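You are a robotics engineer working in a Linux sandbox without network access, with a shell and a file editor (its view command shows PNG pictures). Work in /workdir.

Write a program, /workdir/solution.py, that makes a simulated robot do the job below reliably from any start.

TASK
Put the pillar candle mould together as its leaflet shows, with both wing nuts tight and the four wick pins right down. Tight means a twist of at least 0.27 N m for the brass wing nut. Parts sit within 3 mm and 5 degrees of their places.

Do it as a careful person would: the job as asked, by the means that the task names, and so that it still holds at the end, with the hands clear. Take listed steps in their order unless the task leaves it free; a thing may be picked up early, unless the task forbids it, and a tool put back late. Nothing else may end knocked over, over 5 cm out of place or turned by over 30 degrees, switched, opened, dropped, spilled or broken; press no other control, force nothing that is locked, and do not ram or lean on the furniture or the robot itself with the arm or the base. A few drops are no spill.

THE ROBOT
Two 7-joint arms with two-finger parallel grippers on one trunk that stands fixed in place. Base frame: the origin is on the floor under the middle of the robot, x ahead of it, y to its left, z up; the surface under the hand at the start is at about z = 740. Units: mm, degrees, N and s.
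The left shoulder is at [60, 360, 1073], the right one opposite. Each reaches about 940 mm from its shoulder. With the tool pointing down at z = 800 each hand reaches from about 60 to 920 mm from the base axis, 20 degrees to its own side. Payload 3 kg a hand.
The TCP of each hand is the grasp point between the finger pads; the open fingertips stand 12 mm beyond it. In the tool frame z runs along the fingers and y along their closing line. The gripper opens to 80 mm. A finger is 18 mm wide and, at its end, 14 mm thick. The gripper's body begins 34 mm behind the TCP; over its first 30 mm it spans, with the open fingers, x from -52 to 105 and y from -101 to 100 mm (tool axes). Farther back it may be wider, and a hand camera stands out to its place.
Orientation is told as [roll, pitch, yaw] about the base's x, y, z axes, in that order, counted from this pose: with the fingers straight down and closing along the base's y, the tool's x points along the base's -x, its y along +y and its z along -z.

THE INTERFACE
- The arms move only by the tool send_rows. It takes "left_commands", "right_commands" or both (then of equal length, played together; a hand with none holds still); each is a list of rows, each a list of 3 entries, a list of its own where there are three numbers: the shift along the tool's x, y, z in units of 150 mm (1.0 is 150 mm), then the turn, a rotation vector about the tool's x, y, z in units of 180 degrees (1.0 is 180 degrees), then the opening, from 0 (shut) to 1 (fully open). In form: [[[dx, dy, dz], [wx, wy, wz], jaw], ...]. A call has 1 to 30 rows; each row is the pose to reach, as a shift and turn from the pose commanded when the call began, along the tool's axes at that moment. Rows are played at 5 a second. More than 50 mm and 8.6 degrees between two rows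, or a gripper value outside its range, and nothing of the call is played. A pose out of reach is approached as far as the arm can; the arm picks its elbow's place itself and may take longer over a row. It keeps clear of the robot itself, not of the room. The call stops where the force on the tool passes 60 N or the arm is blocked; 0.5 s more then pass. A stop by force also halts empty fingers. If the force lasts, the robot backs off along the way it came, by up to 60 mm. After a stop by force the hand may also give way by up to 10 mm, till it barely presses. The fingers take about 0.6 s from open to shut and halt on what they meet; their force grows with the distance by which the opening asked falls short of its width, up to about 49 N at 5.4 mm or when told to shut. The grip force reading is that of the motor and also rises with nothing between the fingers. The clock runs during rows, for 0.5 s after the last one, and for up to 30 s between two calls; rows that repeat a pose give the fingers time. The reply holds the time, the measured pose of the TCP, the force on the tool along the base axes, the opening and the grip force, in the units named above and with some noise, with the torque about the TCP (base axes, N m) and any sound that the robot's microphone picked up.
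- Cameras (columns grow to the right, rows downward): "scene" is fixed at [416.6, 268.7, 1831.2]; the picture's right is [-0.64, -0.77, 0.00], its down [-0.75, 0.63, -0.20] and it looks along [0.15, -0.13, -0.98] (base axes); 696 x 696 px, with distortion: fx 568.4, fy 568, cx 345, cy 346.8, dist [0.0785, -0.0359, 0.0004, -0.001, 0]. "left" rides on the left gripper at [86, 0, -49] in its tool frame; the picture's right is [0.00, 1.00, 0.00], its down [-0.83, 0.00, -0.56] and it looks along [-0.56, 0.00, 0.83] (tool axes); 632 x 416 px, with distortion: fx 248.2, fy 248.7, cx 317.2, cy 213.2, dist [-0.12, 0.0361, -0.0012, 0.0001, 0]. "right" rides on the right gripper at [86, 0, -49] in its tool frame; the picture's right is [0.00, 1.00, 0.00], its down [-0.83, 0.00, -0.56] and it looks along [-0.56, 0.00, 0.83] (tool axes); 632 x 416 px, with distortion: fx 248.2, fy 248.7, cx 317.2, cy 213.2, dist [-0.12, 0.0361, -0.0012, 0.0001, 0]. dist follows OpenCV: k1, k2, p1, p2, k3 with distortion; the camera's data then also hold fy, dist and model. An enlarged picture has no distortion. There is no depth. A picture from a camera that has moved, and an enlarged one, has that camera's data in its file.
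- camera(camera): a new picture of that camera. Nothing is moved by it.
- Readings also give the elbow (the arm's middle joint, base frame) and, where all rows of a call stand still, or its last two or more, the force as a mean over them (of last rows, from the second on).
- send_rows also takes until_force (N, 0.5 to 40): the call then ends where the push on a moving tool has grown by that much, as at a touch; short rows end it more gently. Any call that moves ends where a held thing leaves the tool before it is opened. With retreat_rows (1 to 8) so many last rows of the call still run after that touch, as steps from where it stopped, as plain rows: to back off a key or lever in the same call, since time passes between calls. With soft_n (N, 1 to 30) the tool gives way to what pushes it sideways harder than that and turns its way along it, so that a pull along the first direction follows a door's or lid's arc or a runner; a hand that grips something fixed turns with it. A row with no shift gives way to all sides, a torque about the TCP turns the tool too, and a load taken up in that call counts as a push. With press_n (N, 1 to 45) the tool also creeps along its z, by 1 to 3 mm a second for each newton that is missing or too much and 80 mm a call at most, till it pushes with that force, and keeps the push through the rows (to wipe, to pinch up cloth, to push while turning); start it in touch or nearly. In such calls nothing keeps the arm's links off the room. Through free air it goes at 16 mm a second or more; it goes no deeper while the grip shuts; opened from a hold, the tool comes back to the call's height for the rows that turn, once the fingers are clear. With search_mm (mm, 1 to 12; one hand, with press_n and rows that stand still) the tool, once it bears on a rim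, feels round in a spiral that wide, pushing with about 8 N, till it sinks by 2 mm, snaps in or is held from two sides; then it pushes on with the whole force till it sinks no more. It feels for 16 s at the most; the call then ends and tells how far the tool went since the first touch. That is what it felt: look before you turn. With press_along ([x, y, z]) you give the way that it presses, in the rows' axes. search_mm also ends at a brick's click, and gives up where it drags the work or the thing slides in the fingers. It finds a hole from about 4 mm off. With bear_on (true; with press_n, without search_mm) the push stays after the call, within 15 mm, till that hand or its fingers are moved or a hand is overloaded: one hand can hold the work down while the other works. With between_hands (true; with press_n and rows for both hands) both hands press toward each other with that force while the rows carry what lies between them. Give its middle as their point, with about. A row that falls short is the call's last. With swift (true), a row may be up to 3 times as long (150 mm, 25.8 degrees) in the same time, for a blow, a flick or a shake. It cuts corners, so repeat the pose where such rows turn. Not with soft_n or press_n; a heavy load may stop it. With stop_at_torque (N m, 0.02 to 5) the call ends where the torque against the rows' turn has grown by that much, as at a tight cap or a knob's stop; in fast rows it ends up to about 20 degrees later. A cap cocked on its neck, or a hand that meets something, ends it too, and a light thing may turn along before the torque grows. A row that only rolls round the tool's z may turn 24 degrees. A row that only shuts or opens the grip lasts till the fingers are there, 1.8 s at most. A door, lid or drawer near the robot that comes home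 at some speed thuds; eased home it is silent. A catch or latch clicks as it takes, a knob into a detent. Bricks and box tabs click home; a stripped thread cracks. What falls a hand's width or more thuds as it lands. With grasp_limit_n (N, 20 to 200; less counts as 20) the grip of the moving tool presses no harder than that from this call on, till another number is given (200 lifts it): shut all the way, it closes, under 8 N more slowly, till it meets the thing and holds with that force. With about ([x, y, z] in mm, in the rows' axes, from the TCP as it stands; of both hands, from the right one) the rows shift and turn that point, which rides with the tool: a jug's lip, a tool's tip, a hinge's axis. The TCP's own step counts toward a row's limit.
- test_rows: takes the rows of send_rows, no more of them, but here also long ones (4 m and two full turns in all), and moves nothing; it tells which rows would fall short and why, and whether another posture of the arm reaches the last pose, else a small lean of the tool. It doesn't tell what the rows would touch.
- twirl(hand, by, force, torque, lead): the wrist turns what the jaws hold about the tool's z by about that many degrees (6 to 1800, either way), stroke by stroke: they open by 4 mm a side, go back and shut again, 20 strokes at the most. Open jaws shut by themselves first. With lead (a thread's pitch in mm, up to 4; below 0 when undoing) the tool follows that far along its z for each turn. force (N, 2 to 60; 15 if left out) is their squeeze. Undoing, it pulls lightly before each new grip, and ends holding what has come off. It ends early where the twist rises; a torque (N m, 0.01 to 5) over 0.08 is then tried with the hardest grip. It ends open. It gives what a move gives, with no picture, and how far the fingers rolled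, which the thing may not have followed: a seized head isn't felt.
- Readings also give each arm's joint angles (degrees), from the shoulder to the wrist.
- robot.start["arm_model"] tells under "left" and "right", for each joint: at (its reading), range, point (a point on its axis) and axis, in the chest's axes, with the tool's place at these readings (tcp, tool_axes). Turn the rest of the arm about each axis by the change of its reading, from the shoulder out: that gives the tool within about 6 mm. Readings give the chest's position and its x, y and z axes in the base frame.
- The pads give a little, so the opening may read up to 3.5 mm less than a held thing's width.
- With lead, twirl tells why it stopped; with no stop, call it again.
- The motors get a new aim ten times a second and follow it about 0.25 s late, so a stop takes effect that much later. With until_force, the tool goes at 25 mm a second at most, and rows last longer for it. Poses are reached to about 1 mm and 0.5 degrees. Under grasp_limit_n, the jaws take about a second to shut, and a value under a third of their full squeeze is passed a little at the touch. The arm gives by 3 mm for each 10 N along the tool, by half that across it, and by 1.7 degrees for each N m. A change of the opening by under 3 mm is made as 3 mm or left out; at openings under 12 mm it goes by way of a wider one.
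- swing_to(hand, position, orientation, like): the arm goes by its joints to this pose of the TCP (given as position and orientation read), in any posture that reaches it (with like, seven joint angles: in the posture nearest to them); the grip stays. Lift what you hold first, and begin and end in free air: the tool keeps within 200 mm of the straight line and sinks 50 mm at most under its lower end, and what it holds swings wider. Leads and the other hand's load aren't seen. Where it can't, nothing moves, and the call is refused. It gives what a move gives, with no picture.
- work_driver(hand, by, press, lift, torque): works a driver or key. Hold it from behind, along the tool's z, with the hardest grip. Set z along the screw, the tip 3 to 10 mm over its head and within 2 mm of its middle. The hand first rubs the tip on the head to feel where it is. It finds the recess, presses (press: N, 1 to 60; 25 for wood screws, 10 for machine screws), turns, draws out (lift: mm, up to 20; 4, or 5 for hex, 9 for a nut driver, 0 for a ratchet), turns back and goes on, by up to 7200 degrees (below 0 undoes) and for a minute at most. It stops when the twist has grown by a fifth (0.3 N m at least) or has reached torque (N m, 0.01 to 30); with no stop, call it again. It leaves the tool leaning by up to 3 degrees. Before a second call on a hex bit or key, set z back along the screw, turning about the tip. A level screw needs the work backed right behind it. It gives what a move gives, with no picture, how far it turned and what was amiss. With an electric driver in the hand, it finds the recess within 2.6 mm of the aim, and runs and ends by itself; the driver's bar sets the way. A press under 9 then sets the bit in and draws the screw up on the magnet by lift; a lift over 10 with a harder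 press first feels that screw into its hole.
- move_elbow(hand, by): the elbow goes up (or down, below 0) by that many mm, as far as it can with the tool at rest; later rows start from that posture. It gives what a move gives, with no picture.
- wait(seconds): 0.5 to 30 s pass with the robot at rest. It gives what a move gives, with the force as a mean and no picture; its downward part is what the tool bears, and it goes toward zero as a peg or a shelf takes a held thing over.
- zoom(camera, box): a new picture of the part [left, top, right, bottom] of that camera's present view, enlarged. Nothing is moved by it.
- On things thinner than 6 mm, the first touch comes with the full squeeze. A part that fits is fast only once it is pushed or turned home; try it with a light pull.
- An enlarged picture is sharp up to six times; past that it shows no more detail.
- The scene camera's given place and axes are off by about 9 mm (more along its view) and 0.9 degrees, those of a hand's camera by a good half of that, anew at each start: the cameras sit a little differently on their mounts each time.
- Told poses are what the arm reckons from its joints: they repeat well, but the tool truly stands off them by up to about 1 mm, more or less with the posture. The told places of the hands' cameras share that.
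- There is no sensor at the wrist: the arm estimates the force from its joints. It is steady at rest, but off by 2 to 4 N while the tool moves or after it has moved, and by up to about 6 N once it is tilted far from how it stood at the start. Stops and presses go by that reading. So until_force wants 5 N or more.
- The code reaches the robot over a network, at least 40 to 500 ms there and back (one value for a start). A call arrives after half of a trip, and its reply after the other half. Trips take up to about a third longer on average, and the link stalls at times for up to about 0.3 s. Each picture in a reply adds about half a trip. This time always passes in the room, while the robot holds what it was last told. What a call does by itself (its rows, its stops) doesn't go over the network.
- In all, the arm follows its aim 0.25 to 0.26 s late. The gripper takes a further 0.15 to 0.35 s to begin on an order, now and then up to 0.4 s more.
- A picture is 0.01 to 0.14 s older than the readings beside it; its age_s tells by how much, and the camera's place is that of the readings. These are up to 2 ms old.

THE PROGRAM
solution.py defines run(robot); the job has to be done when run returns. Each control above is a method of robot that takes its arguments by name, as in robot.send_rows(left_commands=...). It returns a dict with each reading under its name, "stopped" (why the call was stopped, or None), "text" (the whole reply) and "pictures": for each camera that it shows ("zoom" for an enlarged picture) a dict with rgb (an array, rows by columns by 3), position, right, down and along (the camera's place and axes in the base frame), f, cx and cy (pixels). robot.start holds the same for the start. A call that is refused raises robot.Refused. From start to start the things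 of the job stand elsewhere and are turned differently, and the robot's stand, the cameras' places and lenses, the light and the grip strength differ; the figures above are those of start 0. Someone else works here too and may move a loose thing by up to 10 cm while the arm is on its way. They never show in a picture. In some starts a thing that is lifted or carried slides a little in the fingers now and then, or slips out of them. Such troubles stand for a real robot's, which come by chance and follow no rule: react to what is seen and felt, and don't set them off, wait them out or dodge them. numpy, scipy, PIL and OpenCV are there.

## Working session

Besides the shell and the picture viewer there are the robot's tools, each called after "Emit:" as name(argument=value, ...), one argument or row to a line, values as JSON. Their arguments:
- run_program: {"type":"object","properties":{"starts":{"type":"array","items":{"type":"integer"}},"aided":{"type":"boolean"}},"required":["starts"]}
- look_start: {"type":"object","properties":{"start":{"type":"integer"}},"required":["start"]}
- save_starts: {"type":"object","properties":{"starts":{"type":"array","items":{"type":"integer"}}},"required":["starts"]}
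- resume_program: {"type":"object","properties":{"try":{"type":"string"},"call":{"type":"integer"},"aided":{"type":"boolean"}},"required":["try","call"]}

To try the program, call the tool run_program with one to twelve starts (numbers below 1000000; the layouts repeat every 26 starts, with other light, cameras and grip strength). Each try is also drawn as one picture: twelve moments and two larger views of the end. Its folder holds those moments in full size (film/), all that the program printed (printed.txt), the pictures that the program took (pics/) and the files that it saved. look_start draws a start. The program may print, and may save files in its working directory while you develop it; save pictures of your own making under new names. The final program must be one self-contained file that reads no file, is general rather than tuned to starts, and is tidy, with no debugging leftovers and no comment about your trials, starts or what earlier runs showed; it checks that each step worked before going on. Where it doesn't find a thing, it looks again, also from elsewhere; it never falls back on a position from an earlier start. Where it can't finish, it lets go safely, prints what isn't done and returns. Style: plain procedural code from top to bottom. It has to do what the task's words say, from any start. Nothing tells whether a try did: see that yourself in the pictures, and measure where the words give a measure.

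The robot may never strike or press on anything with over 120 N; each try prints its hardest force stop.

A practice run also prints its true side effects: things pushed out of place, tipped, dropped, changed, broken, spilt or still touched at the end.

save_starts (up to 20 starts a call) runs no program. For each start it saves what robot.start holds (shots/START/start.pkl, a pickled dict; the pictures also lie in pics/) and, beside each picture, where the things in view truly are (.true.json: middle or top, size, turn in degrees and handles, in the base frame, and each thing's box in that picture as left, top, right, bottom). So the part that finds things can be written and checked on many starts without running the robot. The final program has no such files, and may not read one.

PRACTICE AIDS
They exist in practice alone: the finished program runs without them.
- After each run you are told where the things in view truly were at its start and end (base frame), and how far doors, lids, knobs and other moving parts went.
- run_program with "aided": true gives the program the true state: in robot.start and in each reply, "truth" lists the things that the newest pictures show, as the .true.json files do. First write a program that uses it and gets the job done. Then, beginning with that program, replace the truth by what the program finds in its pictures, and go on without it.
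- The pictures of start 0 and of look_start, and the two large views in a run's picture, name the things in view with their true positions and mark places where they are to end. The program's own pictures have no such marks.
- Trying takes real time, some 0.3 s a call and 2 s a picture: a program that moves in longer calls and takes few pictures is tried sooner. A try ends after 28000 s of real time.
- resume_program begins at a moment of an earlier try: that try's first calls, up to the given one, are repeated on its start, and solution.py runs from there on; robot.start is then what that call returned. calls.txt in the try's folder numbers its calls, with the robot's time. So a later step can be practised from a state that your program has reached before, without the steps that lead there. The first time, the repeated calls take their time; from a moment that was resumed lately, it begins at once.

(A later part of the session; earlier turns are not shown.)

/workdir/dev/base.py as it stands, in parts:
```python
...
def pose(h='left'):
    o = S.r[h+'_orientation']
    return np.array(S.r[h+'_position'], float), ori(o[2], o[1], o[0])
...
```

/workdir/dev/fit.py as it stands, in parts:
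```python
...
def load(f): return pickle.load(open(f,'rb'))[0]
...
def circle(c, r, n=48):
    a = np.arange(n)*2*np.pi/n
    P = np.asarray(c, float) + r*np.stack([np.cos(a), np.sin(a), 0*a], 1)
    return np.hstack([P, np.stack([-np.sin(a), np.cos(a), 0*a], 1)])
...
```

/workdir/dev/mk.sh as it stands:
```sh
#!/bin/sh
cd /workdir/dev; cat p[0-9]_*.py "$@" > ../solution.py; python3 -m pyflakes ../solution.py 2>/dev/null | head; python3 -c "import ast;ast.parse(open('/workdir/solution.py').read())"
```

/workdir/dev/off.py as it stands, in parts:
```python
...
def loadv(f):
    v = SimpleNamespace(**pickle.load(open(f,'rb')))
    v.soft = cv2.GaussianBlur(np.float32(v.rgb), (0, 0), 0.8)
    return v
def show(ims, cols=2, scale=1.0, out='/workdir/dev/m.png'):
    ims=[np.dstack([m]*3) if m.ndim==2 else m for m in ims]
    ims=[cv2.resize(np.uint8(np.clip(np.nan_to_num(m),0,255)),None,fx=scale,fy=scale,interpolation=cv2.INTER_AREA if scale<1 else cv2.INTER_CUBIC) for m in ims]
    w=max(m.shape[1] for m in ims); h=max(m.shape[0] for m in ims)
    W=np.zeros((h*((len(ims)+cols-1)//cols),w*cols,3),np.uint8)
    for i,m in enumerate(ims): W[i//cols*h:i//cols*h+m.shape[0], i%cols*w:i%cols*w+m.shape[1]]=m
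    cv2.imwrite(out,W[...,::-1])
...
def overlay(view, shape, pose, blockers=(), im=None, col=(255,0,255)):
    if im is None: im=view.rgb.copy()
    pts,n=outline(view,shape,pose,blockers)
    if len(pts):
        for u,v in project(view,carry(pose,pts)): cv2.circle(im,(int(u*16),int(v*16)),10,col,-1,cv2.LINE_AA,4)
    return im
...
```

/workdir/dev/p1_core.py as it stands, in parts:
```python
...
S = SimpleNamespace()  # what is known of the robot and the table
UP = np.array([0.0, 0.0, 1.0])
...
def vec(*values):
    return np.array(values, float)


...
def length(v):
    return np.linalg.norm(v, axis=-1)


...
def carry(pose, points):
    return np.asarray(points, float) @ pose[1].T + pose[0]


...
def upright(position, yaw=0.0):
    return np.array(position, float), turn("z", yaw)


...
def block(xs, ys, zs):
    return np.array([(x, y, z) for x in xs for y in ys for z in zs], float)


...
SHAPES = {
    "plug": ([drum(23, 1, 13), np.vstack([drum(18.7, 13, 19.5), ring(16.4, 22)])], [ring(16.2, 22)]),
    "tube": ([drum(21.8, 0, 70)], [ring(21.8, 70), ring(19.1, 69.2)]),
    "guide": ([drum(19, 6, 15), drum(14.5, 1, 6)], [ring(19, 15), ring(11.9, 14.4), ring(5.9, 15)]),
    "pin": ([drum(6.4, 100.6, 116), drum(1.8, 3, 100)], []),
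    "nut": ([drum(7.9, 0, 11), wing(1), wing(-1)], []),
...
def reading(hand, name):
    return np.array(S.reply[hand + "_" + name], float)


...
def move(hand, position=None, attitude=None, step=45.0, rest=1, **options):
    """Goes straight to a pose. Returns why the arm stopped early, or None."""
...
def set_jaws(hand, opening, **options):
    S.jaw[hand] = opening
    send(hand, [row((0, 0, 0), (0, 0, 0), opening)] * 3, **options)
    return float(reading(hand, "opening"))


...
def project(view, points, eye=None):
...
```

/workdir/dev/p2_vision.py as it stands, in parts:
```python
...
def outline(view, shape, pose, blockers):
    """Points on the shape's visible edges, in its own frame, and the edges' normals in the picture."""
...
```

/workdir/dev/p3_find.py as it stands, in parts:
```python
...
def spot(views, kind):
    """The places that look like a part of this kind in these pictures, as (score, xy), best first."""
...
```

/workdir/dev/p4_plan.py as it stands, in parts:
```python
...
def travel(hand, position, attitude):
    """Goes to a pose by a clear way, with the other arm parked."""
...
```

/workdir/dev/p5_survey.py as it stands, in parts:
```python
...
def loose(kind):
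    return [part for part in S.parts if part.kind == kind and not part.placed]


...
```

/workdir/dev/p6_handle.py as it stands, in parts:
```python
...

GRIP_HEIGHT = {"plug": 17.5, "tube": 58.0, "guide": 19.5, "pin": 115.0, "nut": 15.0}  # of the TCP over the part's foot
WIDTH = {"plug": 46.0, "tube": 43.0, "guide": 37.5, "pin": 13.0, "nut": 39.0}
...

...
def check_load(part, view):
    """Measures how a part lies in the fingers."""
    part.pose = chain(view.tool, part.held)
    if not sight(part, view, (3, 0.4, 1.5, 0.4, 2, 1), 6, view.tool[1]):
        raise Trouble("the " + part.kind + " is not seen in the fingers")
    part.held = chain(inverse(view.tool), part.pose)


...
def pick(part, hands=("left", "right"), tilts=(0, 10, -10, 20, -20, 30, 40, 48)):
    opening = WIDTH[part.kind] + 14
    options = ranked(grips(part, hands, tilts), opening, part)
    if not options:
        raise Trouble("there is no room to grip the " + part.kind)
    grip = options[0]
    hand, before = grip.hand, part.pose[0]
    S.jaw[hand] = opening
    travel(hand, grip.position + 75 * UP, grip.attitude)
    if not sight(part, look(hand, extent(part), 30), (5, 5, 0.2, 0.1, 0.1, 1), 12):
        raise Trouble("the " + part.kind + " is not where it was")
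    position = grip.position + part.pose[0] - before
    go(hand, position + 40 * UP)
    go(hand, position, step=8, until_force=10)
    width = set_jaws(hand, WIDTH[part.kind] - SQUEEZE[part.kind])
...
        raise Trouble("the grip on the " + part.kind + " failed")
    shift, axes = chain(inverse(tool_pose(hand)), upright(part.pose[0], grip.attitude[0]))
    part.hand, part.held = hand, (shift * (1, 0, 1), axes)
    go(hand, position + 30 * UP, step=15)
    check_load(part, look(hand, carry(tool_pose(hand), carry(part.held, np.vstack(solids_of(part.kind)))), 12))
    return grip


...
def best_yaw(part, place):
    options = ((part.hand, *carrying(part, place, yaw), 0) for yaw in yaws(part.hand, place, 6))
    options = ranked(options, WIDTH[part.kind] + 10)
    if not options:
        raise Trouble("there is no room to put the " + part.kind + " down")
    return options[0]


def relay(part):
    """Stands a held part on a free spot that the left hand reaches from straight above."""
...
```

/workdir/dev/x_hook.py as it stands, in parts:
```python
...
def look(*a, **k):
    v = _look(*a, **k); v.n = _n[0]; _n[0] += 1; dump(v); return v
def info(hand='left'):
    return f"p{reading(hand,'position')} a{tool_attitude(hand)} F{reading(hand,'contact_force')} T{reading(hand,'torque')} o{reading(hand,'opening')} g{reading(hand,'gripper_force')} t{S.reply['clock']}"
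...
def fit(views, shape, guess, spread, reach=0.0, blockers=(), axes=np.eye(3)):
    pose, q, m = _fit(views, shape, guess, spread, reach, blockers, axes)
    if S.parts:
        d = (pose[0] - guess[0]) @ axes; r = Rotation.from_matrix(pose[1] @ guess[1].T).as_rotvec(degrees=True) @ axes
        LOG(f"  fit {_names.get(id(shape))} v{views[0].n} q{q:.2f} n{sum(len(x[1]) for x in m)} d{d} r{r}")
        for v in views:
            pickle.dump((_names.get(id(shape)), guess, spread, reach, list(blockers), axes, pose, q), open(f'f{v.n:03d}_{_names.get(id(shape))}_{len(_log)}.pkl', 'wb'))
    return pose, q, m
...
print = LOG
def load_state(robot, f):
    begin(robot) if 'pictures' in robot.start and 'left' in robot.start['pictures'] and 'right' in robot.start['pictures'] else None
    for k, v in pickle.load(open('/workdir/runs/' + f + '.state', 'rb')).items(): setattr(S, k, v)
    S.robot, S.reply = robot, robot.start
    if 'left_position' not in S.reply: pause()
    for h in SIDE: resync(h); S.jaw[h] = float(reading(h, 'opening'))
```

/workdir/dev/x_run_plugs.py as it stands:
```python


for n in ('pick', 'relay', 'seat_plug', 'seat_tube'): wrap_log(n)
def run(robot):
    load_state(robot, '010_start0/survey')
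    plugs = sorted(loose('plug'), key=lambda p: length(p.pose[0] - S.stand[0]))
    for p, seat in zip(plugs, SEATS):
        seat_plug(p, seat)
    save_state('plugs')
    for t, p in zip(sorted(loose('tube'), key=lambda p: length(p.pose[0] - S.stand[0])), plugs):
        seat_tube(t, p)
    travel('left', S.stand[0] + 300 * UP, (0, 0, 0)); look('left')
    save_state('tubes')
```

Emit:
resume_program(
  try="010_start0",
  call=33,
)

```text
start 0: the program ran to its end; ended at 272 s after 150 calls; force stops 0; side effects: none; picture: runs/014_start0/film.png
truly, at the start (base frame, mm): mould stand middle [670.0, 136.0, 796.0], turned -99.0 degrees; red tip plug middle [702.0, 510.0, 751.0], turned -131.0 degrees; mould tube middle [612.0, 506.0, 775.0], turned 60.0 degrees; blue pin guide middle [836.0, -110.0, 747.0], turned 60.0 degrees; wick pin middle [545.0, -138.0, 803.0], turned -65.0 degrees; red tip plug middle [764.0, 389.0, 751.0], turned 11.0 degrees; mould tube middle [509.0, 323.0, 775.0], turned 128.0 degrees; blue pin guide middle [551.0, 118.0, 747.0], turned 159.0 degrees; wick pin middle [583.0, -120.0, 803.0], turned -65.0 degrees; red tip plug middle [680.0, 358.0, 751.0], turned 70.0 degrees; mould tube middle [398.0, 386.0, 775.0], turned -179.0 degrees; blue pin guide middle [461.0, 66.0, 747.0], turned -54.0 degrees; wick pin middle [623.0, -100.0, 803.0], turned -65.0 degrees; red tip plug middle [842.0, 418.0, 751.0], turned -108.0 degrees; mould tube middle [907.0, 491.0, 775.0], turned 88.0 degrees; blue pin guide middle [586.0, 221.0, 747.0], turned 168.0 degrees
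truly, at the end (base frame, mm): mould stand middle [670.0, 136.0, 796.0], turned -99.0 degrees; red tip plug middle [702.0, 510.0, 751.0], turned -131.0 degrees; mould tube middle [612.0, 506.0, 775.0], turned 60.0 degrees; blue pin guide middle [836.0, -110.0, 747.0], turned 60.0 degrees; wick pin middle [545.0, -138.0, 803.0], turned -65.0 degrees; red tip plug middle [764.0, 389.0, 751.0], turned 11.0 degrees; mould tube middle [509.0, 323.0, 775.0], turned 128.0 degrees; blue pin guide middle [551.0, 118.0, 747.0], turned 159.0 degrees; wick pin middle [583.0, -120.0, 803.0], turned -65.0 degrees; red tip plug middle [680.0, 358.0, 751.0], turned 70.0 degrees; mould tube middle [398.0, 386.0, 775.0], turned -179.0 degrees; blue pin guide middle [461.0, 66.0, 747.0], turned -54.0 degrees; wick pin middle [623.0, -100.0, 803.0], turned -65.0 degrees; red tip plug middle [842.0, 418.0, 751.0], turned -108.0 degrees; mould tube middle [907.0, 491.0, 775.0], turned 88.0 degrees; blue pin guide middle [586.0, 221.0, 747.0], turned 168.0 degrees
```

```bash
cd /workdir/runs/; grep -v '^    l' $(ls -d 0*/ | tail -1)log.txt | cut -c1-170
```

```text
none [ 0.38  0.5   0.18  0.1   0.48  0.1   0.48 -0.2 ]
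none [0.21 0.38 0.11 0.48 0.41 0.38 0.41 0.28]
none rms lateral [0.44 0.35 0.39 0.43]
gain1 [ 0.27 -0.02 -0.33  0.48 -0.23 -0.22  0.07 -0.02]
gain1 [ 0.1  -0.05  0.1  -0.05 -0.4   0.55  0.3  -0.35]
gain1 rms lateral [0.37 0.54 0.55 0.44]
gain.6 [-0.1   0.01 -0.1   0.11  0.1  -0.19  0.    0.01]
gain.6 [ 0.28  0.09  0.38 -0.21  0.38 -0.11 -0.42  0.09]
gain.6 rms lateral [0.36 0.3  0.42 0.3 ]
still1 [-0.41  0.28  0.49 -0.22  0.59 -0.22 -0.41  0.48]
still1 [ 0.19 -0.07  0.29 -0.07  0.19 -0.07  0.29 -0.07]
still1 rms lateral [0.39 0.71 0.72 0.48]
dither [-0.25 -0.33 -0.35 -0.13 -0.15  0.37  0.05 -0.33]
dither [-0.24 -0.23 -0.14  0.57 -0.14 -0.13  0.06 -0.13]
dither rms lateral [0.38 0.51 0.54 0.42]
```

```bash
cd /workdir/dev
sed -i 's/GRIP_HEIGHT = {"plug": 17.5/GRIP_HEIGHT = {"plug": 18.5/; s/options = ((part.hand, \*carrying(part, place, yaw), 0)/options = ((part.hand, *carrying(part, place + 3 * UP, yaw), 0)/' p6_handle.py
cp x_run_plugs.py x_run.py; ./mk.sh x_hook.py x_run.py
```

```text
(no output)
```

Emit:
resume_program(
  try="010_start0",
  call=33,
)

```text
start 0: the program crashed; ended at 179 s after 91 calls; force stops 0; side effects: none; picture: runs/015_start0/film.png
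truly, at the start (base frame, mm): mould stand middle [670.0, 136.0, 796.0], turned -99.0 degrees; red tip plug middle [702.0, 510.0, 751.0], turned -131.0 degrees; mould tube middle [612.0, 506.0, 775.0], turned 60.0 degrees; blue pin guide middle [836.0, -110.0, 747.0], turned 60.0 degrees; wick pin middle [545.0, -138.0, 803.0], turned -65.0 degrees; red tip plug middle [764.0, 389.0, 751.0], turned 11.0 degrees; mould tube middle [509.0, 323.0, 775.0], turned 128.0 degrees; blue pin guide middle [551.0, 118.0, 747.0], turned 159.0 degrees; wick pin middle [583.0, -120.0, 803.0], turned -65.0 degrees; red tip plug middle [680.0, 358.0, 751.0], turned 70.0 degrees; mould tube middle [398.0, 386.0, 775.0], turned -179.0 degrees; blue pin guide middle [461.0, 66.0, 747.0], turned -54.0 degrees; wick pin middle [623.0, -100.0, 803.0], turned -65.0 degrees; red tip plug middle [842.0, 418.0, 751.0], turned -108.0 degrees; mould tube middle [907.0, 491.0, 775.0], turned 88.0 degrees; blue pin guide middle [586.0, 221.0, 747.0], turned 168.0 degrees
truly, at the end (base frame, mm): mould stand middle [670.0, 136.0, 796.0], turned -99.0 degrees; red tip plug middle [517.0, 167.0, 754.0], turned 20.0 degrees; mould tube middle [612.0, 506.0, 775.0], turned 60.0 degrees; blue pin guide middle [836.0, -110.0, 747.0], turned 60.0 degrees; wick pin middle [545.0, -138.0, 803.0], turned -65.0 degrees; red tip plug middle [674.0, 163.0, 763.0], turned -21.0 degrees; mould tube middle [509.0, 323.0, 775.0], turned 128.0 degrees; blue pin guide middle [551.0, 118.0, 747.0], turned 159.0 degrees; wick pin middle [583.0, -120.0, 803.0], turned -65.0 degrees; red tip plug middle [683.0, 217.0, 763.0], turned 31.0 degrees; mould tube middle [398.0, 386.0, 775.0], turned -179.0 degrees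; blue pin guide middle [461.0, 66.0, 747.0], turned -54.0 degrees; wick pin middle [623.0, -100.0, 803.0], turned -65.0 degrees; red tip plug middle [666.0, 110.0, 763.0], turned -107.0 degrees; mould tube middle [907.0, 491.0, 775.0], turned 88.0 degrees; blue pin guide middle [586.0, 221.0, 747.0], turned 168.0 degrees
Traceback (most recent call last):
  File "solution.py", line 952, in run
    seat_plug(p, seat)
    ~~~~~~~~~^^^^^^^^^
  File "solution.py", line 935, in g
    r = f(*a, **k)
  File "solution.py", line 868, in seat_plug
    travel("left", pose.position + 45 * UP, pose.attitude)
    ~~~~~~^^^^^^^^^^^^^^^^^^^^^^^^^^^^^^^^^^^^^^^^^^^^^^^^
  File "solution.py", line 645, in travel
    go(hand, place, turned)
    ~~^^^^^^^^^^^^^^^^^^^^^
  File "solution.py", line 657, in go
    raise Trouble("the arm stopped on its way: " + stopped)
<run_path>.Trouble: the arm stopped on its way: stopped in row 10 (left hand): the held thing left the tool; the commanded pose is now the measured one
```

```bash
cd /workdir/runs/; grep -v '^    l' $(ls -d 0*/ | tail -1)log.txt | cut -c1-170; tail -5 $(ls -d 0*/ | tail -1)log.txt | cut -c1-250
```

```text
seat_plug plug@[678.44 356.75 740.3 ] -81.0
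pick plug@[678.44 356.75 740.3 ]
  fit plug v0 q0.91 n153 d[1.56 2.01 0.06] r[ 0.03  0.04 -0.02]
  fit None v1 q0.88 n149 d[ 0.67 -0.16 -1.16] r[-0.19  0.02  0.01]
  fit None v2 q0.94 n95 d[-0.53  0.12  0.32] r[ 0.33 -0.62 -0.46]
  fit stand v2 q0.75 n159 d[-0.42  0.32  0.02] r[ 0.   -0.   -0.13]
plug depth [1.09 0.02 0.78] [0.3 0.1 7.5]
  fit plug v3 q0.91 n161 d[ 1.37 -0.35  0.02] r[-0.01  0.01  0.01]
plug at [-80.88   1.41  12.02]
seat_plug plug@[761.99 389.06 740.3 ] -27.0
pick plug@[761.99 389.06 740.3 ]
  fit plug v4 q0.88 n154 d[2.12 1.19 0.14] r[ 0.03  0.03 -0.03]
  fit None v5 q0.85 n152 d[ 0.78 -0.18 -1.25] r[ 0.29  0.04 -0.22]
  fit None v6 q0.90 n95 d[-0.53 -0.06  0.43] r[ 0.31 -0.51 -0.08]
  fit stand v6 q0.78 n126 d[-0.08 -0.74 -0.  ] r[-0.    0.   -0.05]
plug depth [-0.19 -0.28  0.85] [-1.7  0.3  7.7]
  fit plug v7 q0.89 n165 d[ 0.28 -0.24  0.06] r[0.04 0.01 0.03]
plug at [-26.81   0.32  12.06]
seat_plug plug@[839.4  417.35 740.3 ] 27.0
pick plug@[839.4  417.35 740.3 ]
  fit plug v8 q0.88 n151 d[2.71 1.1  0.08] r[0.05 0.02 0.2 ]
  fit None v9 q0.84 n151 d[ 0.48 -0.08 -1.03] r[ 0.3   0.15 -0.11]
  fit None v10 q0.90 n94 d[-0.43 -0.01  0.38] r[ 0.05 -0.03 -0.48]
  fit stand v10 q0.82 n87 d[ 0.49  0.58 -0.  ] r[-0.    0.    0.13]
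plug depth [ 0.75 -0.03  1.02] [-1.9 -1.   7.8]
  fit plug v11 q0.91 n162 d[ 1.19 -0.59  0.  ] r[0.01 0.01 0.01]
plug at [27.39  1.27 12.  ]
seat_plug plug@[700.25 508.8  740.3 ] 81.0
pick plug@[700.25 508.8  740.3 ]
  fit plug v12 q0.93 n147 d[ 2.12  1.86 -0.05] r[0.04 0.03 0.03]
  fit None v13 q0.75 n163 d[ 0.56 -0.31 -1.45] r[-0.09  0.32 -0.14]
relay plug@[702.72 510.78 772.09]
  fit None v14 q0.92 n75 d[-0.1  -0.04  0.31] r[-0.    0.25  0.01]
pick plug@[620.13 379.84 740.3 ] ['left'] [0]
  fit plug v15 q0.92 n152 d[0.3  0.45 0.09] r[ 0.03  0.04 -0.  ]
  fit None v16 q0.89 n148 d[ 0.67 -0.08 -1.31] r[-0.16  0.1   0.77]
    l 3r e[ 0.17  0.01 -0.29] p[620.6 380.3 788.6] a[-32.7   0.3   0.1] F[-0.3 -0.9 -1.3] T[ 0.15 -0.22 -0.29] o37.8 g18.6 t173.4  
  fit None v16 q0.89 n148 d[ 0.67 -0.08 -1.31] r[-0.16  0.1   0.77]
    l 3r e[-0.4   0.3  -0.01] p[620.1 380.6 838. ] a[-32.7   0.3   0.1] F[-0.9 -1.6 -0.5] T[ 0.32 -0.3  -0.12] o37.8 g19.2 t175.2  
    l 2r e[-0.4   0.2  -0.11] p[620.1 380.5 837.9] a[-32.7   0.3   0.1] F[-0.9 -1.6 -0.5] T[ 0.31 -0.31 -0.1 ] o37.8 g18.5 t176.4  
    l 12r e[-6.72 51.92  0.99] p[650.4 109.6 839. ] a[40.1  0.3  0.3] F[-0.3  0.   0.6] T[-0.03 -0.27 -0.28] o37.0 g0.1 t179.2  stopped in row 10 (left hand): the held thing left the tool; the commanded pose is now the measured one
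```

```bash
cd /workdir/dev; cp x_run.py x_run_plugs.py; cat > x_run.py <<'E'


def run(robot):
    load_state(robot, '015_start0/../010_start0/survey')
    move('left', S.at['left'] + 100 * UP); S.jaw['left'] = 80
    for yaw in (0, -90):
        move('left', vec(517, 167, 880), (yaw, 0, 0)); look('left', vec(517, 167, 750)[None], 70)
    print(S.reply.get('truth'))
E
./mk.sh x_hook.py x_run.py; tail -2 ../runs/015_start0/calls.txt
```

```text
123 176.4 s send_rows
124 179.2 s send_rows
```

Emit:
resume_program(
  try="015_start0",
  call=124,
  aided=true,
)

```text
start 0: the program ran to its end; ended at 188 s after 5 calls; force stops 0; side effects: none; picture: runs/016_start0/film.png
truly, at the start (base frame, mm): mould stand middle [670.0, 136.0, 796.0], turned -99.0 degrees; red tip plug middle [702.0, 510.0, 751.0], turned -131.0 degrees; mould tube middle [612.0, 506.0, 775.0], turned 60.0 degrees; blue pin guide middle [836.0, -110.0, 747.0], turned 60.0 degrees; wick pin middle [545.0, -138.0, 803.0], turned -65.0 degrees; red tip plug middle [764.0, 389.0, 751.0], turned 11.0 degrees; mould tube middle [509.0, 323.0, 775.0], turned 128.0 degrees; blue pin guide middle [551.0, 118.0, 747.0], turned 159.0 degrees; wick pin middle [583.0, -120.0, 803.0], turned -65.0 degrees; red tip plug middle [680.0, 358.0, 751.0], turned 70.0 degrees; mould tube middle [398.0, 386.0, 775.0], turned -179.0 degrees; blue pin guide middle [461.0, 66.0, 747.0], turned -54.0 degrees; wick pin middle [623.0, -100.0, 803.0], turned -65.0 degrees; red tip plug middle [842.0, 418.0, 751.0], turned -108.0 degrees; mould tube middle [907.0, 491.0, 775.0], turned 88.0 degrees; blue pin guide middle [586.0, 221.0, 747.0], turned 168.0 degrees
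truly, at the end (base frame, mm): mould stand middle [670.0, 136.0, 796.0], turned -99.0 degrees; red tip plug middle [656.0, 57.0, 763.0], turned -21.0 degrees; mould tube middle [612.0, 506.0, 775.0], turned 60.0 degrees; blue pin guide middle [836.0, -110.0, 747.0], turned 60.0 degrees; wick pin middle [545.0, -138.0, 803.0], turned -65.0 degrees; red tip plug middle [674.0, 162.0, 763.0], turned -21.0 degrees; mould tube middle [509.0, 323.0, 775.0], turned 128.0 degrees; blue pin guide middle [551.0, 118.0, 747.0], turned 159.0 degrees; wick pin middle [583.0, -120.0, 803.0], turned -65.0 degrees; red tip plug middle [683.0, 217.0, 763.0], turned 31.0 degrees; mould tube middle [398.0, 386.0, 775.0], turned -179.0 degrees; blue pin guide middle [461.0, 66.0, 747.0], turned -54.0 degrees; wick pin middle [623.0, -100.0, 803.0], turned -65.0 degrees; red tip plug middle [666.0, 110.0, 763.0], turned -107.0 degrees; mould tube middle [907.0, 491.0, 775.0], turned 88.0 degrees; blue pin guide middle [586.0, 221.0, 747.0], turned 168.0 degrees
```

```bash
cd /workdir/runs; head -3 016_start0/log.txt | cut -c1-220; python3 - <<'E'
from PIL import Image
import glob
f=sorted(glob.glob('/workdir/runs/015_start0/film/*.png'))
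a=Image.open(f[-1]); print(a.size,f[-3:])
b=Image.open(f[-2])
W=Image.new('RGB',(1400,700)); W.paste(b.crop((150,250,500,600)).resize((700,700),Image.LANCZOS),(0,0)); W.paste(a.crop((150,250,500,600)).resize((700,700),Image.LANCZOS),(700,0)); W.save('/workdir/dev/m.png')
E
```

```text
    l 4r e[-0.3  0.8 -0.3] p[655.9  57.9 938.1] a[53.9  0.2  0.3] F[ 0.  -1.6 -1.2] T[ 0.28 -0.11 -0.22] o37.8 g0.1 t181.5  
    l 8r e[-0.4 -0.1  0.8] p[516.6 166.9 880.8] a[ 0.2 -0.1  0.1] F[ 0.5 -1.4 -0.8] T[ 0.24 -0.11 -0.22] o79.9 g0.1 t183.9  
    l 13r e[-0.2 -0.4  0.7] p[516.8 166.6 880.7] a[-89.9   0.1   0. ] F[-1.6 -0.6 -0.8] T[-0.02 -0.43 -0.21] o79.9 g0.1 t187.6  
(640, 400) ['/workdir/runs/015_start0/film/09_158s.png', '/workdir/runs/015_start0/film/10_167s.png', '/workdir/runs/015_start0/film/11_179s.png']
```

View /workdir/runs/015_start0/film.png

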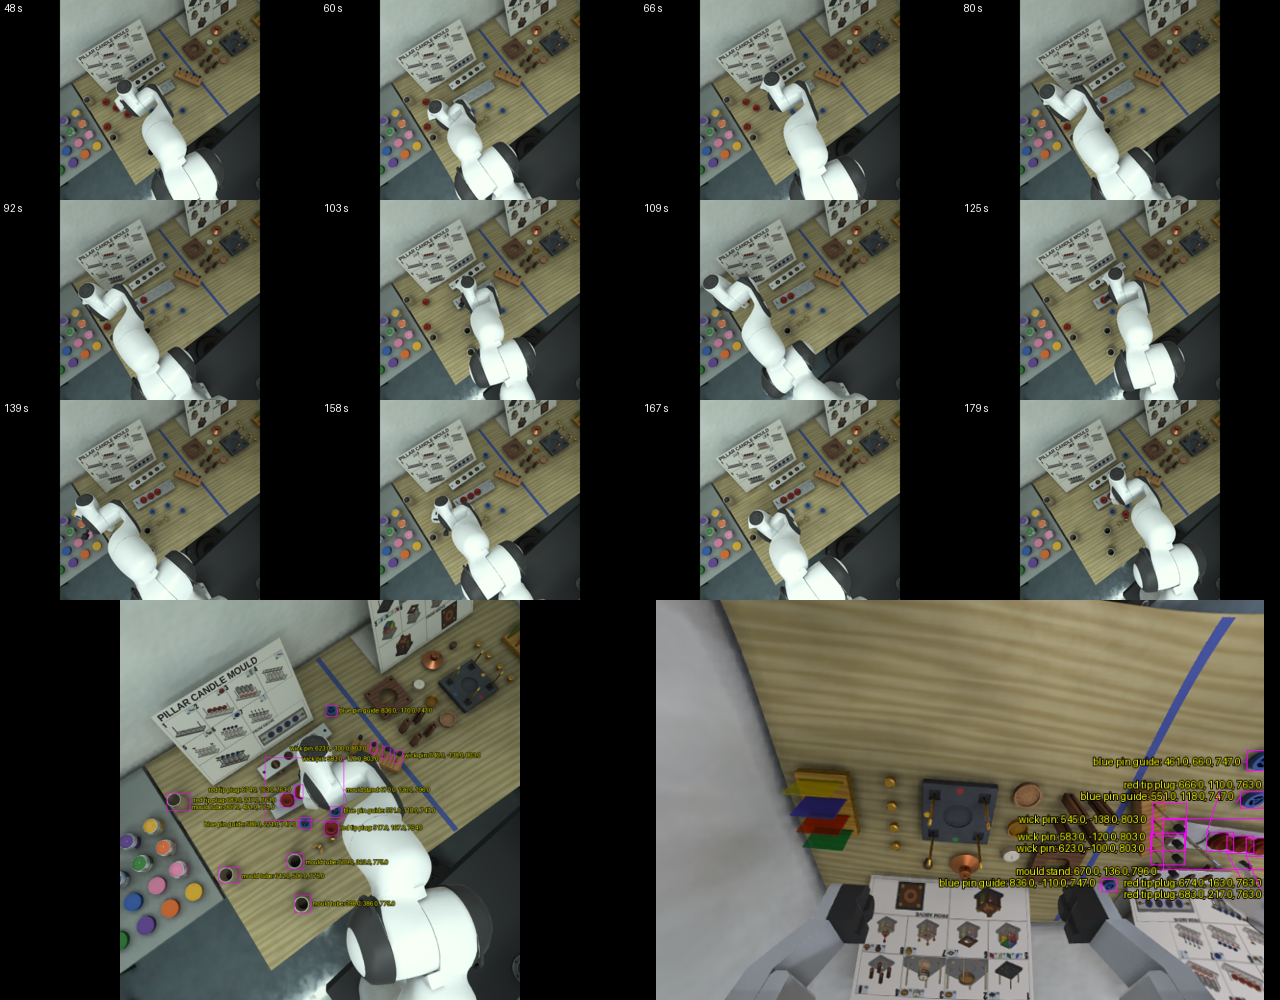

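```bash
cd /workdir/dev
python3 - <<'E'
s=open('p6_handle.py').read()
s=s.replace('''SQUEEZE = {"plug": 10.0, "tube": 4.0, "guide": 5.0, "pin": 13.0, "nut": 39.0}  # how far under that width the jaws aim''','''SQUEEZE = {"plug": 30, "tube": 35, "guide": 35, "pin": 200, "nut": 200}  # N, at most''')
s=s.replace("set_jaws(hand, WIDTH[part.kind] - SQUEEZE[part.kind])","set_jaws(hand, 0, grasp_limit_n=SQUEEZE[part.kind])")
s=s.replace('if not -9 < width - WIDTH[part.kind] < 3 or reading(hand, "gripper_force") < 5:','if not -5 - 9 * (part.kind == "plug") < width - WIDTH[part.kind] < 3:')
open('p6_handle.py','w').write(s)
E
cp x_run_plugs.py x_run.py; ./mk.sh x_hook.py x_run.py
```

```text
(no output)
```

Emit:
resume_program(
  try="010_start0",
  call=33,
)

```text
start 0: the program crashed; ended at 66 s after 12 calls; force stops 0; side effects: none; picture: runs/017_start0/film.png
truly, at the start (base frame, mm): mould stand middle [670.0, 136.0, 796.0], turned -99.0 degrees; red tip plug middle [702.0, 510.0, 751.0], turned -131.0 degrees; mould tube middle [612.0, 506.0, 775.0], turned 60.0 degrees; blue pin guide middle [836.0, -110.0, 747.0], turned 60.0 degrees; wick pin middle [545.0, -138.0, 803.0], turned -65.0 degrees; red tip plug middle [764.0, 389.0, 751.0], turned 11.0 degrees; mould tube middle [509.0, 323.0, 775.0], turned 128.0 degrees; blue pin guide middle [551.0, 118.0, 747.0], turned 159.0 degrees; wick pin middle [583.0, -120.0, 803.0], turned -65.0 degrees; red tip plug middle [680.0, 358.0, 751.0], turned 70.0 degrees; mould tube middle [398.0, 386.0, 775.0], turned -179.0 degrees; blue pin guide middle [461.0, 66.0, 747.0], turned -54.0 degrees; wick pin middle [623.0, -100.0, 803.0], turned -65.0 degrees; red tip plug middle [842.0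, 418.0, 751.0], turned -108.0 degrees; mould tube middle [907.0, 491.0, 775.0], turned 88.0 degrees; blue pin guide middle [586.0, 221.0, 747.0], turned 168.0 degrees
truly, at the end (base frame, mm): mould stand middle [670.0, 136.0, 796.0], turned -99.0 degrees; red tip plug middle [702.0, 510.0, 751.0], turned -131.0 degrees; mould tube middle [612.0, 506.0, 775.0], turned 60.0 degrees; blue pin guide middle [836.0, -110.0, 747.0], turned 60.0 degrees; wick pin middle [545.0, -138.0, 803.0], turned -65.0 degrees; red tip plug middle [764.0, 389.0, 751.0], turned 11.0 degrees; blue pin guide middle [551.0, 118.0, 747.0], turned 159.0 degrees; wick pin middle [583.0, -120.0, 803.0], turned -65.0 degrees; red tip plug middle [687.0, 315.0, 751.0], turned 99.0 degrees; blue pin guide middle [461.0, 66.0, 747.0], turned -54.0 degrees; wick pin middle [623.0, -100.0, 803.0], turned -65.0 degrees; red tip plug middle [842.0, 418.0, 751.0], turned -108.0 degrees; mould tube middle [907.0, 491.0, 775.0], turned 88.0 degrees; blue pin guide middle [586.0, 221.0, 747.0], turned 168.0 degrees; wick pin middle [665.0, -83.0, 803.0], turned -65.0 degrees; pouring plate middle [800.0, 87.0, 756.0], turned -94.0 degrees
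Traceback (most recent call last):
  File "solution.py", line 952, in run
    seat_plug(p, seat)
    ~~~~~~~~~^^^^^^^^^
  File "solution.py", line 935, in g
    r = f(*a, **k)
  File "solution.py", line 868, in seat_plug
    travel("left", pose.position + 45 * UP, pose.attitude)
    ~~~~~~^^^^^^^^^^^^^^^^^^^^^^^^^^^^^^^^^^^^^^^^^^^^^^^^
  File "solution.py", line 645, in travel
    go(hand, place, turned)
    ~~^^^^^^^^^^^^^^^^^^^^^
  File "solution.py", line 657, in go
    raise Trouble("the arm stopped on its way: " + stopped)
<run_path>.Trouble: the arm stopped on its way: stopped in row 4 (left hand): the held thing left the tool; the commanded pose is now the measured one
```

```bash
cd /workdir/runs/; grep -v '^    l' $(ls -d 0*/ | tail -1)log.txt | cut -c1-170; tail -5 $(ls -d 0*/ | tail -1)log.txt | cut -c1-250
```

```text
seat_plug plug@[678.44 356.75 740.3 ] -81.0
pick plug@[678.44 356.75 740.3 ]
  fit plug v0 q0.92 n154 d[1.6  1.97 0.06] r[ 0.02  0.04 -0.06]
  fit None v1 q0.89 n145 d[ 0.69 -0.08 -1.23] r[-0.17  0.09  0.08]
    l 4r e[0.36 0.28 0.04] p[680.4 359.  788.9] a[-25.3  -0.    0.1] F[-0.4 -1.7 -1.9] T[ 0.38 -0.37 -0.31] o36.7 g25.3 t61.7  
  fit None v1 q0.89 n145 d[ 0.69 -0.08 -1.23] r[-0.17  0.09  0.08]
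    l 4r e[-0.08 -0.53  0.29] p[680.1 358.3 897.9] a[-25.2   0.1   0.1] F[-0.3 -0.6 -0.8] T[ 0.01 -0.22 -0.13] o36.7 g26.2 t63.7  
    l 2r e[ 0.02 -0.53  0.09] p[680.2 358.3 897.7] a[-25.2   0.    0.1] F[-0.3 -0.6 -0.9] T[ 0.03 -0.23 -0.13] o36.7 g25.6 t64.8  
    l 6r e[-0.66 54.27 -0.31] p[682.5 271.  897.3] a[-49.2   0.1   0. ] F[-1.5 -1.   0.4] T[ 0.06 -0.44 -0.34] o19.4 g0.0 t66.3  stopped in row 4 (left hand): the held thing left the tool; the commanded pose is now the measured one
```

```bash
cd /workdir/dev; cat > x_run.py <<'E'


def run(robot):
    load_state(robot, '010_start0/survey')
    for kind, force in (('guide', 35), ('plug', 200), ('tube', 35)):
        SQUEEZE[kind] = force
        part = min(loose(kind), key=lambda p: length(p.pose[0][:2] - (450, 200)))
        n = 0; tries = 0
        while n < 20 and tries < 5:
            try:
                pick(part, ['left'], [0]); z = S.at['left'][2] + 10
                while n < 20:
                    n += 1
                    travel('left', vec(400, -50 + 300 * (n % 2), z), (-20 * (n % 2), 0, 0))
                    h = part.held; check_load(part, look('left'))
                    d = part.held[0] - h[0]; r = Rotation.from_matrix(part.held[1] @ h[1].T).as_rotvec(degrees=True)
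                    if length(d) > 0.7 or length(r) > 1.5: print(kind, n, 'SLID', d, r, info())
                relay(part)
            except Trouble as t:
                tries += 1
                print(kind, n, 'TROUBLE', t, info())
                part.held = None; S.jaw['left'] = 80
                move('left', vec(420, S.at['left'][1], 1000), (0, 20, 0)); v = look('left')
                F = [p for s, p in spot([v], kind) if s > 0.5 and all(length(p - q.pose[0][:2]) > 20 for q in S.parts if q is not part)]
                print('refound', F, v.n)
                if not F: break
                part.pose = upright([*F[0], S.table])
        print(kind, 'done', n, S.reply['clock'])
E
./mk.sh x_hook.py x_run.py
```

```text
(no output)
```

Emit:
resume_program(
  try="010_start0",
  call=33,
)

```text
start 0: the program ran to its end; ended at 300 s after 188 calls; force stops 0; side effects: none; picture: runs/018_start0/film.png
truly, at the start (base frame, mm): mould stand middle [670.0, 136.0, 796.0], turned -99.0 degrees; red tip plug middle [702.0, 510.0, 751.0], turned -131.0 degrees; mould tube middle [612.0, 506.0, 775.0], turned 60.0 degrees; blue pin guide middle [836.0, -110.0, 747.0], turned 60.0 degrees; wick pin middle [545.0, -138.0, 803.0], turned -65.0 degrees; red tip plug middle [764.0, 389.0, 751.0], turned 11.0 degrees; mould tube middle [509.0, 323.0, 775.0], turned 128.0 degrees; blue pin guide middle [551.0, 118.0, 747.0], turned 159.0 degrees; wick pin middle [583.0, -120.0, 803.0], turned -65.0 degrees; red tip plug middle [680.0, 358.0, 751.0], turned 70.0 degrees; mould tube middle [398.0, 386.0, 775.0], turned -179.0 degrees; blue pin guide middle [461.0, 66.0, 747.0], turned -54.0 degrees; wick pin middle [623.0, -100.0, 803.0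], turned -65.0 degrees; red tip plug middle [842.0, 418.0, 751.0], turned -108.0 degrees; mould tube middle [907.0, 491.0, 775.0], turned 88.0 degrees; blue pin guide middle [586.0, 221.0, 747.0], turned 168.0 degrees
truly, at the end (base frame, mm): mould stand middle [670.0, 136.0, 796.0], turned -99.0 degrees; red tip plug middle [702.0, 510.0, 751.0], turned -131.0 degrees; mould tube middle [612.0, 506.0, 775.0], turned 60.0 degrees; blue pin guide middle [836.0, -110.0, 747.0], turned 60.0 degrees; wick pin middle [545.0, -138.0, 803.0], turned -65.0 degrees; red tip plug middle [764.0, 389.0, 751.0], turned 11.0 degrees; mould tube middle [401.0, 320.0, 761.0], turned 91.0 degrees; blue pin guide middle [421.0, -60.0, 747.0], turned 151.0 degrees; wick pin middle [583.0, -120.0, 803.0], turned -65.0 degrees; red tip plug middle [521.0, -21.0, 751.0], turned 91.0 degrees; mould tube middle [398.0, 386.0, 775.0], turned -179.0 degrees; blue pin guide middle [461.0, 66.0, 747.0], turned -54.0 degrees; wick pin middle [623.0, -100.0, 803.0], turned -65.0 degrees; red tip plug middle [842.0, 418.0, 751.0], turned -108.0 degrees; mould tube middle [907.0, 491.0, 775.0], turned 88.0 degrees; blue pin guide middle [586.0, 221.0, 747.0], turned 168.0 degrees
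```

```bash
cd /workdir/runs/; grep -v '^    l\|^  fit' $(ls -d 0*/ | tail -1)log.txt | cut -c1-250
```

```text
guide 2 SLID [-0.53 -0.    0.49] [ 0.02 -0.19 -0.04] p[399.8 -50.1 799.8] a[-0.  -0.3  0.1] F[-0.4  0.1  0.6] T[ 0.08 -0.18 -0.11] o37.0 g27.4 t69.3
guide 5 SLID [ 0.66 -0.01 -0.57] [-0.01  0.14 -0.03] p[399.7 249.9 799.9] a[-20.1  -0.1  -0.1] F[-0.9 -1.4 -0.6] T[ 0.26 -0.27 -0.32] o37.0 g28.1 t82.2
guide 6 SLID [-0.66  0.    0.59] [ 0.02 -0.12 -0.02] p[400.1 -49.8 799.9] a[-0.1 -0.2  0.1] F[-2.  -0.6  0.9] T[ 0.07 -0.48 -0.15] o37.0 g28.2 t87.3
guide 11 SLID [ 0.56  0.03 -0.54] [ 0.01 -0.04 -0.03] p[399.6 249.6 799.5] a[-20.1   0.    0. ] F[-1.7 -0.6 -0.3] T[ 0.11 -0.32 -0.14] o37.0 g27.9 t115.2
guide 12 SLID [-0.54  0.04  0.74] [ 0.06 -0.11 -0.02] p[400.  -49.8 799.6] a[-0.   0.1 -0.1] F[-0.5 -1.3 -0.5] T[ 0.11 -0.35 -0.22] o35.9 g27.6 t120.5
guide done 20 165.2
plug 1 SLID [-0.61 -0.17  0.7 ] [-0.43 -0.13  0.23] p[400.5 249.  798.6] a[-20.   -0.2   0.1] F[-1.1 -1.   0.8] T[ 0.16 -0.21 -0.32] o33.2 g47.0 t186.2
plug 4 SLID [ 0.74  0.02 -0.33] [0.09 0.73 0.68] p[399.9 -50.1 799.4] a[ 0.2 -0.   0.1] F[-1.3 -0.3 -0.4] T[ 0.27 -0.41 -0.28] o33.2 g46.0 t200.4
plug 8 SLID [ 0.65 -0.01 -0.28] [ 0.09  0.74 -0.21] p[399.8 -49.8 798.6] a[-0.3 -0.1 -0.1] F[-1.9 -1.3  0.4] T[ 0.48 -0.33 -0.07] o33.2 g46.0 t220.0
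plug 9 SLID [-0.74  0.01  0.36] [-0.13 -0.81  0.31] p[399.5 249.8 798.5] a[-19.8  -0.3   0.1] F[-0.3 -0.4  0.1] T[ 0.22 -0.28 -0.18] o33.2 g45.8 t225.0
plug 15 SLID [-0.67 -0.04  0.33] [-0.27 -0.7   0.26] p[400.3 250.1 799.1] a[-20.1  -0.1   0.1] F[-1.1 -1.7 -1.2] T[ 0.24 -0.39 -0.2 ] o33.2 g46.3 t254.1
plug 16 SLID [ 0.65  0.   -0.31] [ 0.03  0.62 -0.47] p[400.1 -49.4 799. ] a[ 0.1 -0.  -0.2] F[-0.7 -1.6 -1. ] T[ 0.15 -0.26  0.  ] o33.2 g45.9 t259.3
plug 20 SLID [ 0.94 -0.02  0.12] [ 0.13  0.76 -0.91] p[400.  -49.8 799.3] a[ 0.2  0.  -0.1] F[-1.8  0.2 -0.7] T[-0.1  -0.31 -0.38] o32.7 g45.0 t274.1
plug done 20 283.8
tube 0 TROUBLE the tube is not seen in the fingers p[509.4 323.7 828.8] a[-9.6 -0.1 -0.1] F[-0.8 -0.9 -1. ] T[ 0.13 -0.36 -0.36] o43.5 g29.4 t296.9
refound [] 48
tube done 0 299.2
```

```bash
cd /workdir/dev; cat > fv.py <<'E'
# fv.py run scale cols fitfile-prefixes... : overlays of logged fits
exec(open('/workdir/dev/off.py').read())
import sys
d=glob.glob(f'/workdir/runs/{sys.argv[1]}*/')[0]; ims=[]
for a in sys.argv[4:]:
    v=loadv(d+f'v{int(a):03d}.pkl'); im=v.rgb.copy(); im[v.hidden]=im[v.hidden]*0.75
    for f in sorted(glob.glob(d+f'f{int(a):03d}_*')):
        name,guess,spread,reach,bl,axes,pose,q,*sh=pickle.load(open(f,'rb'))
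        shape=sh[0] if sh else SHAPES[name or 'plug']
        overlay(v,shape,pose,bl,im,(255,0,255) if q>0.6 else (255,255,0))
    ims.append(im)
show(ims,int(sys.argv[3]),float(sys.argv[2]))
E
sed -i 's/list(blockers), axes, pose, q), open/list(blockers), axes, pose, q, shape), open/' x_hook.py
grep 'fit tube' ../runs/018_start0/log.txt; python3 fv.py 018 1.3 2 46 47 48 5
```

```text
  fit tube v46 q0.93 n193 d[0.45 0.05 0.35] r[-0.01 -0.07 -0.14]
  fit tube v47 q0.50 n126 d[-0.06 -0.4   0.7 ] r[-0.77  1.78  0.05]
```

View /workdir/dev/m.png

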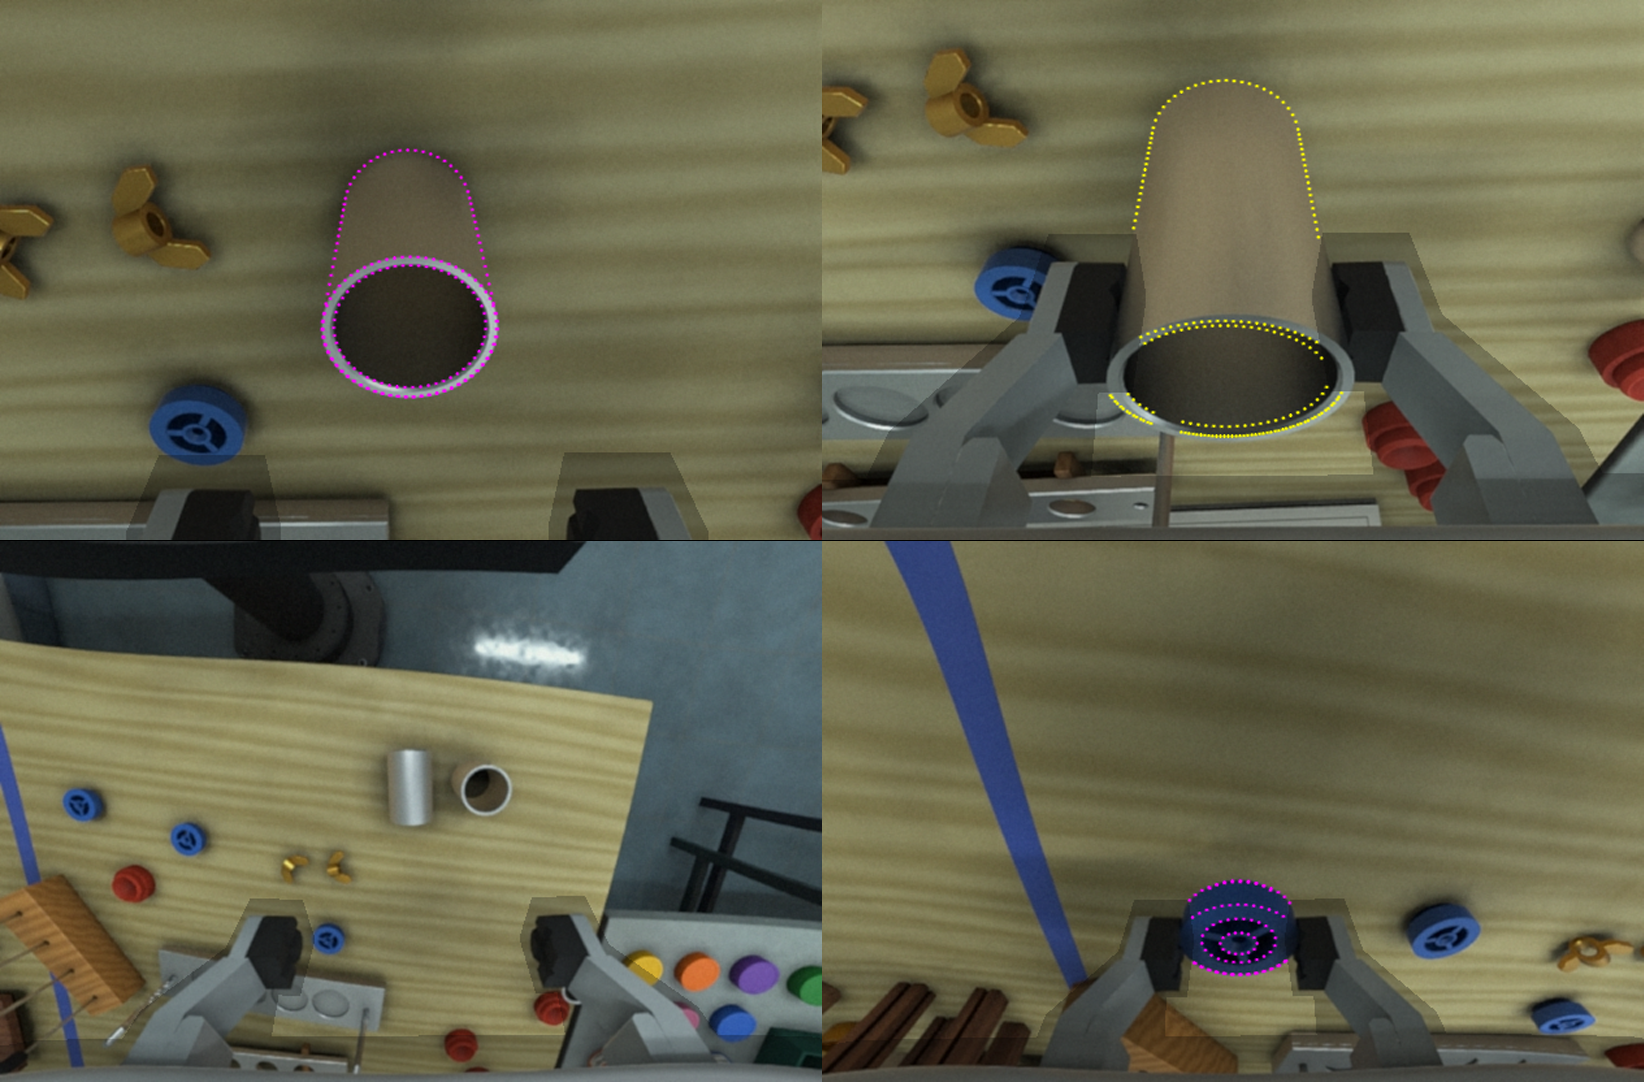

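```bash
cd /workdir/dev; grep 'fit' ../runs/018_start0/log.txt | sed -n '1,6p;23,30p'; cat > t6.py <<'E'
exec(open('off.py').read())
d='/workdir/runs/018_start0/'
ims=[]
for n,(a,b,c,e),k in ((1,(120,330,170,460),3),(24,(110,330,170,460),3),(47,(40,350,200,440),2)):
    v=loadv(d+f'v{n:03d}.pkl'); f=pickle.load(open(glob.glob(d+f'f{n:03d}_*')[0],'rb'))
    name=f[0] or 'plug'; sh=SHAPES[name]
    if name=='plug': sh=[[p*(1,34.7/46,1) for p in ps] for ps in sh]
    im=cv2.resize(v.rgb,None,fx=k,fy=k,interpolation=cv2.INTER_CUBIC); im=np.uint8((im*1.6).clip(0,255))
    pts,_=outline(v,sh,f[1],[])
    for u,w in (project(v,carry(f[1],pts))+.5)*k-.5: cv2.circle(im,(int(u*16),int(w*16)),16,(255,255,0),-1,cv2.LINE_AA,4)
    for side in (-1,1):
        w={'guide':37,'plug':33.2,'tube':43.5}[name]/2
        for u,w in (project(v,carry(v.tool,block((-9,9),(side*w,side*(w+14)),(-6,12))))+.5)*k-.5: cv2.circle(im,(int(u),int(w)),3,(0,255,0),-1)
    ims.append(im[a*k:b*k,c*k:e*k])
show(ims,2,1)
E
python3 t6.py
```

```text
  fit guide v0 q0.99 n217 d[-0.16  0.3   0.34] r[-0.   -0.04 -0.07]
  fit guide v1 q0.85 n251 d[ 0.57 -0.03 -1.02] r[-0.25  0.13 -0.02]
  fit guide v2 q0.87 n92 d[ 0.57 -0.13 -0.19] r[-0.14  0.53 -0.02]
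  fit guide v3 q0.97 n100 d[-0.53 -0.    0.49] r[ 0.02 -0.19 -0.04]
  fit guide v4 q0.87 n91 d[ 0.49  0.01 -0.44] r[-0.07  0.06 -0.02]
  fit guide v5 q0.96 n100 d[-0.52  0.01  0.46] r[ 0.05 -0.01 -0.03]
  fit guide v22 q0.95 n96 d[ 0.14 -0.02 -0.1 ] r[-0.01  0.04 -0.05]
  fit plug v23 q0.88 n154 d[1.67 1.83 0.16] r[ 0.02  0.03 -0.06]
  fit None v24 q0.94 n141 d[ 1.36 -0.09 -1.33] r[-0.27  0.15  0.07]
  fit None v25 q0.97 n58 d[-0.61 -0.17  0.7 ] r[-0.43 -0.13  0.23]
  fit None v26 q0.97 n59 d[ 0.5   0.02 -0.22] r[-0.11  0.48 -0.23]
  fit None v27 q1.00 n59 d[-0.57  0.02  0.26] r[-0.25 -0.52  0.31]
  fit None v28 q0.97 n57 d[ 0.74  0.02 -0.33] r[0.09 0.73 0.68]
  fit None v29 q1.00 n58 d[-0.58  0.02  0.27] r[-0.05 -0.68  0.87]
```

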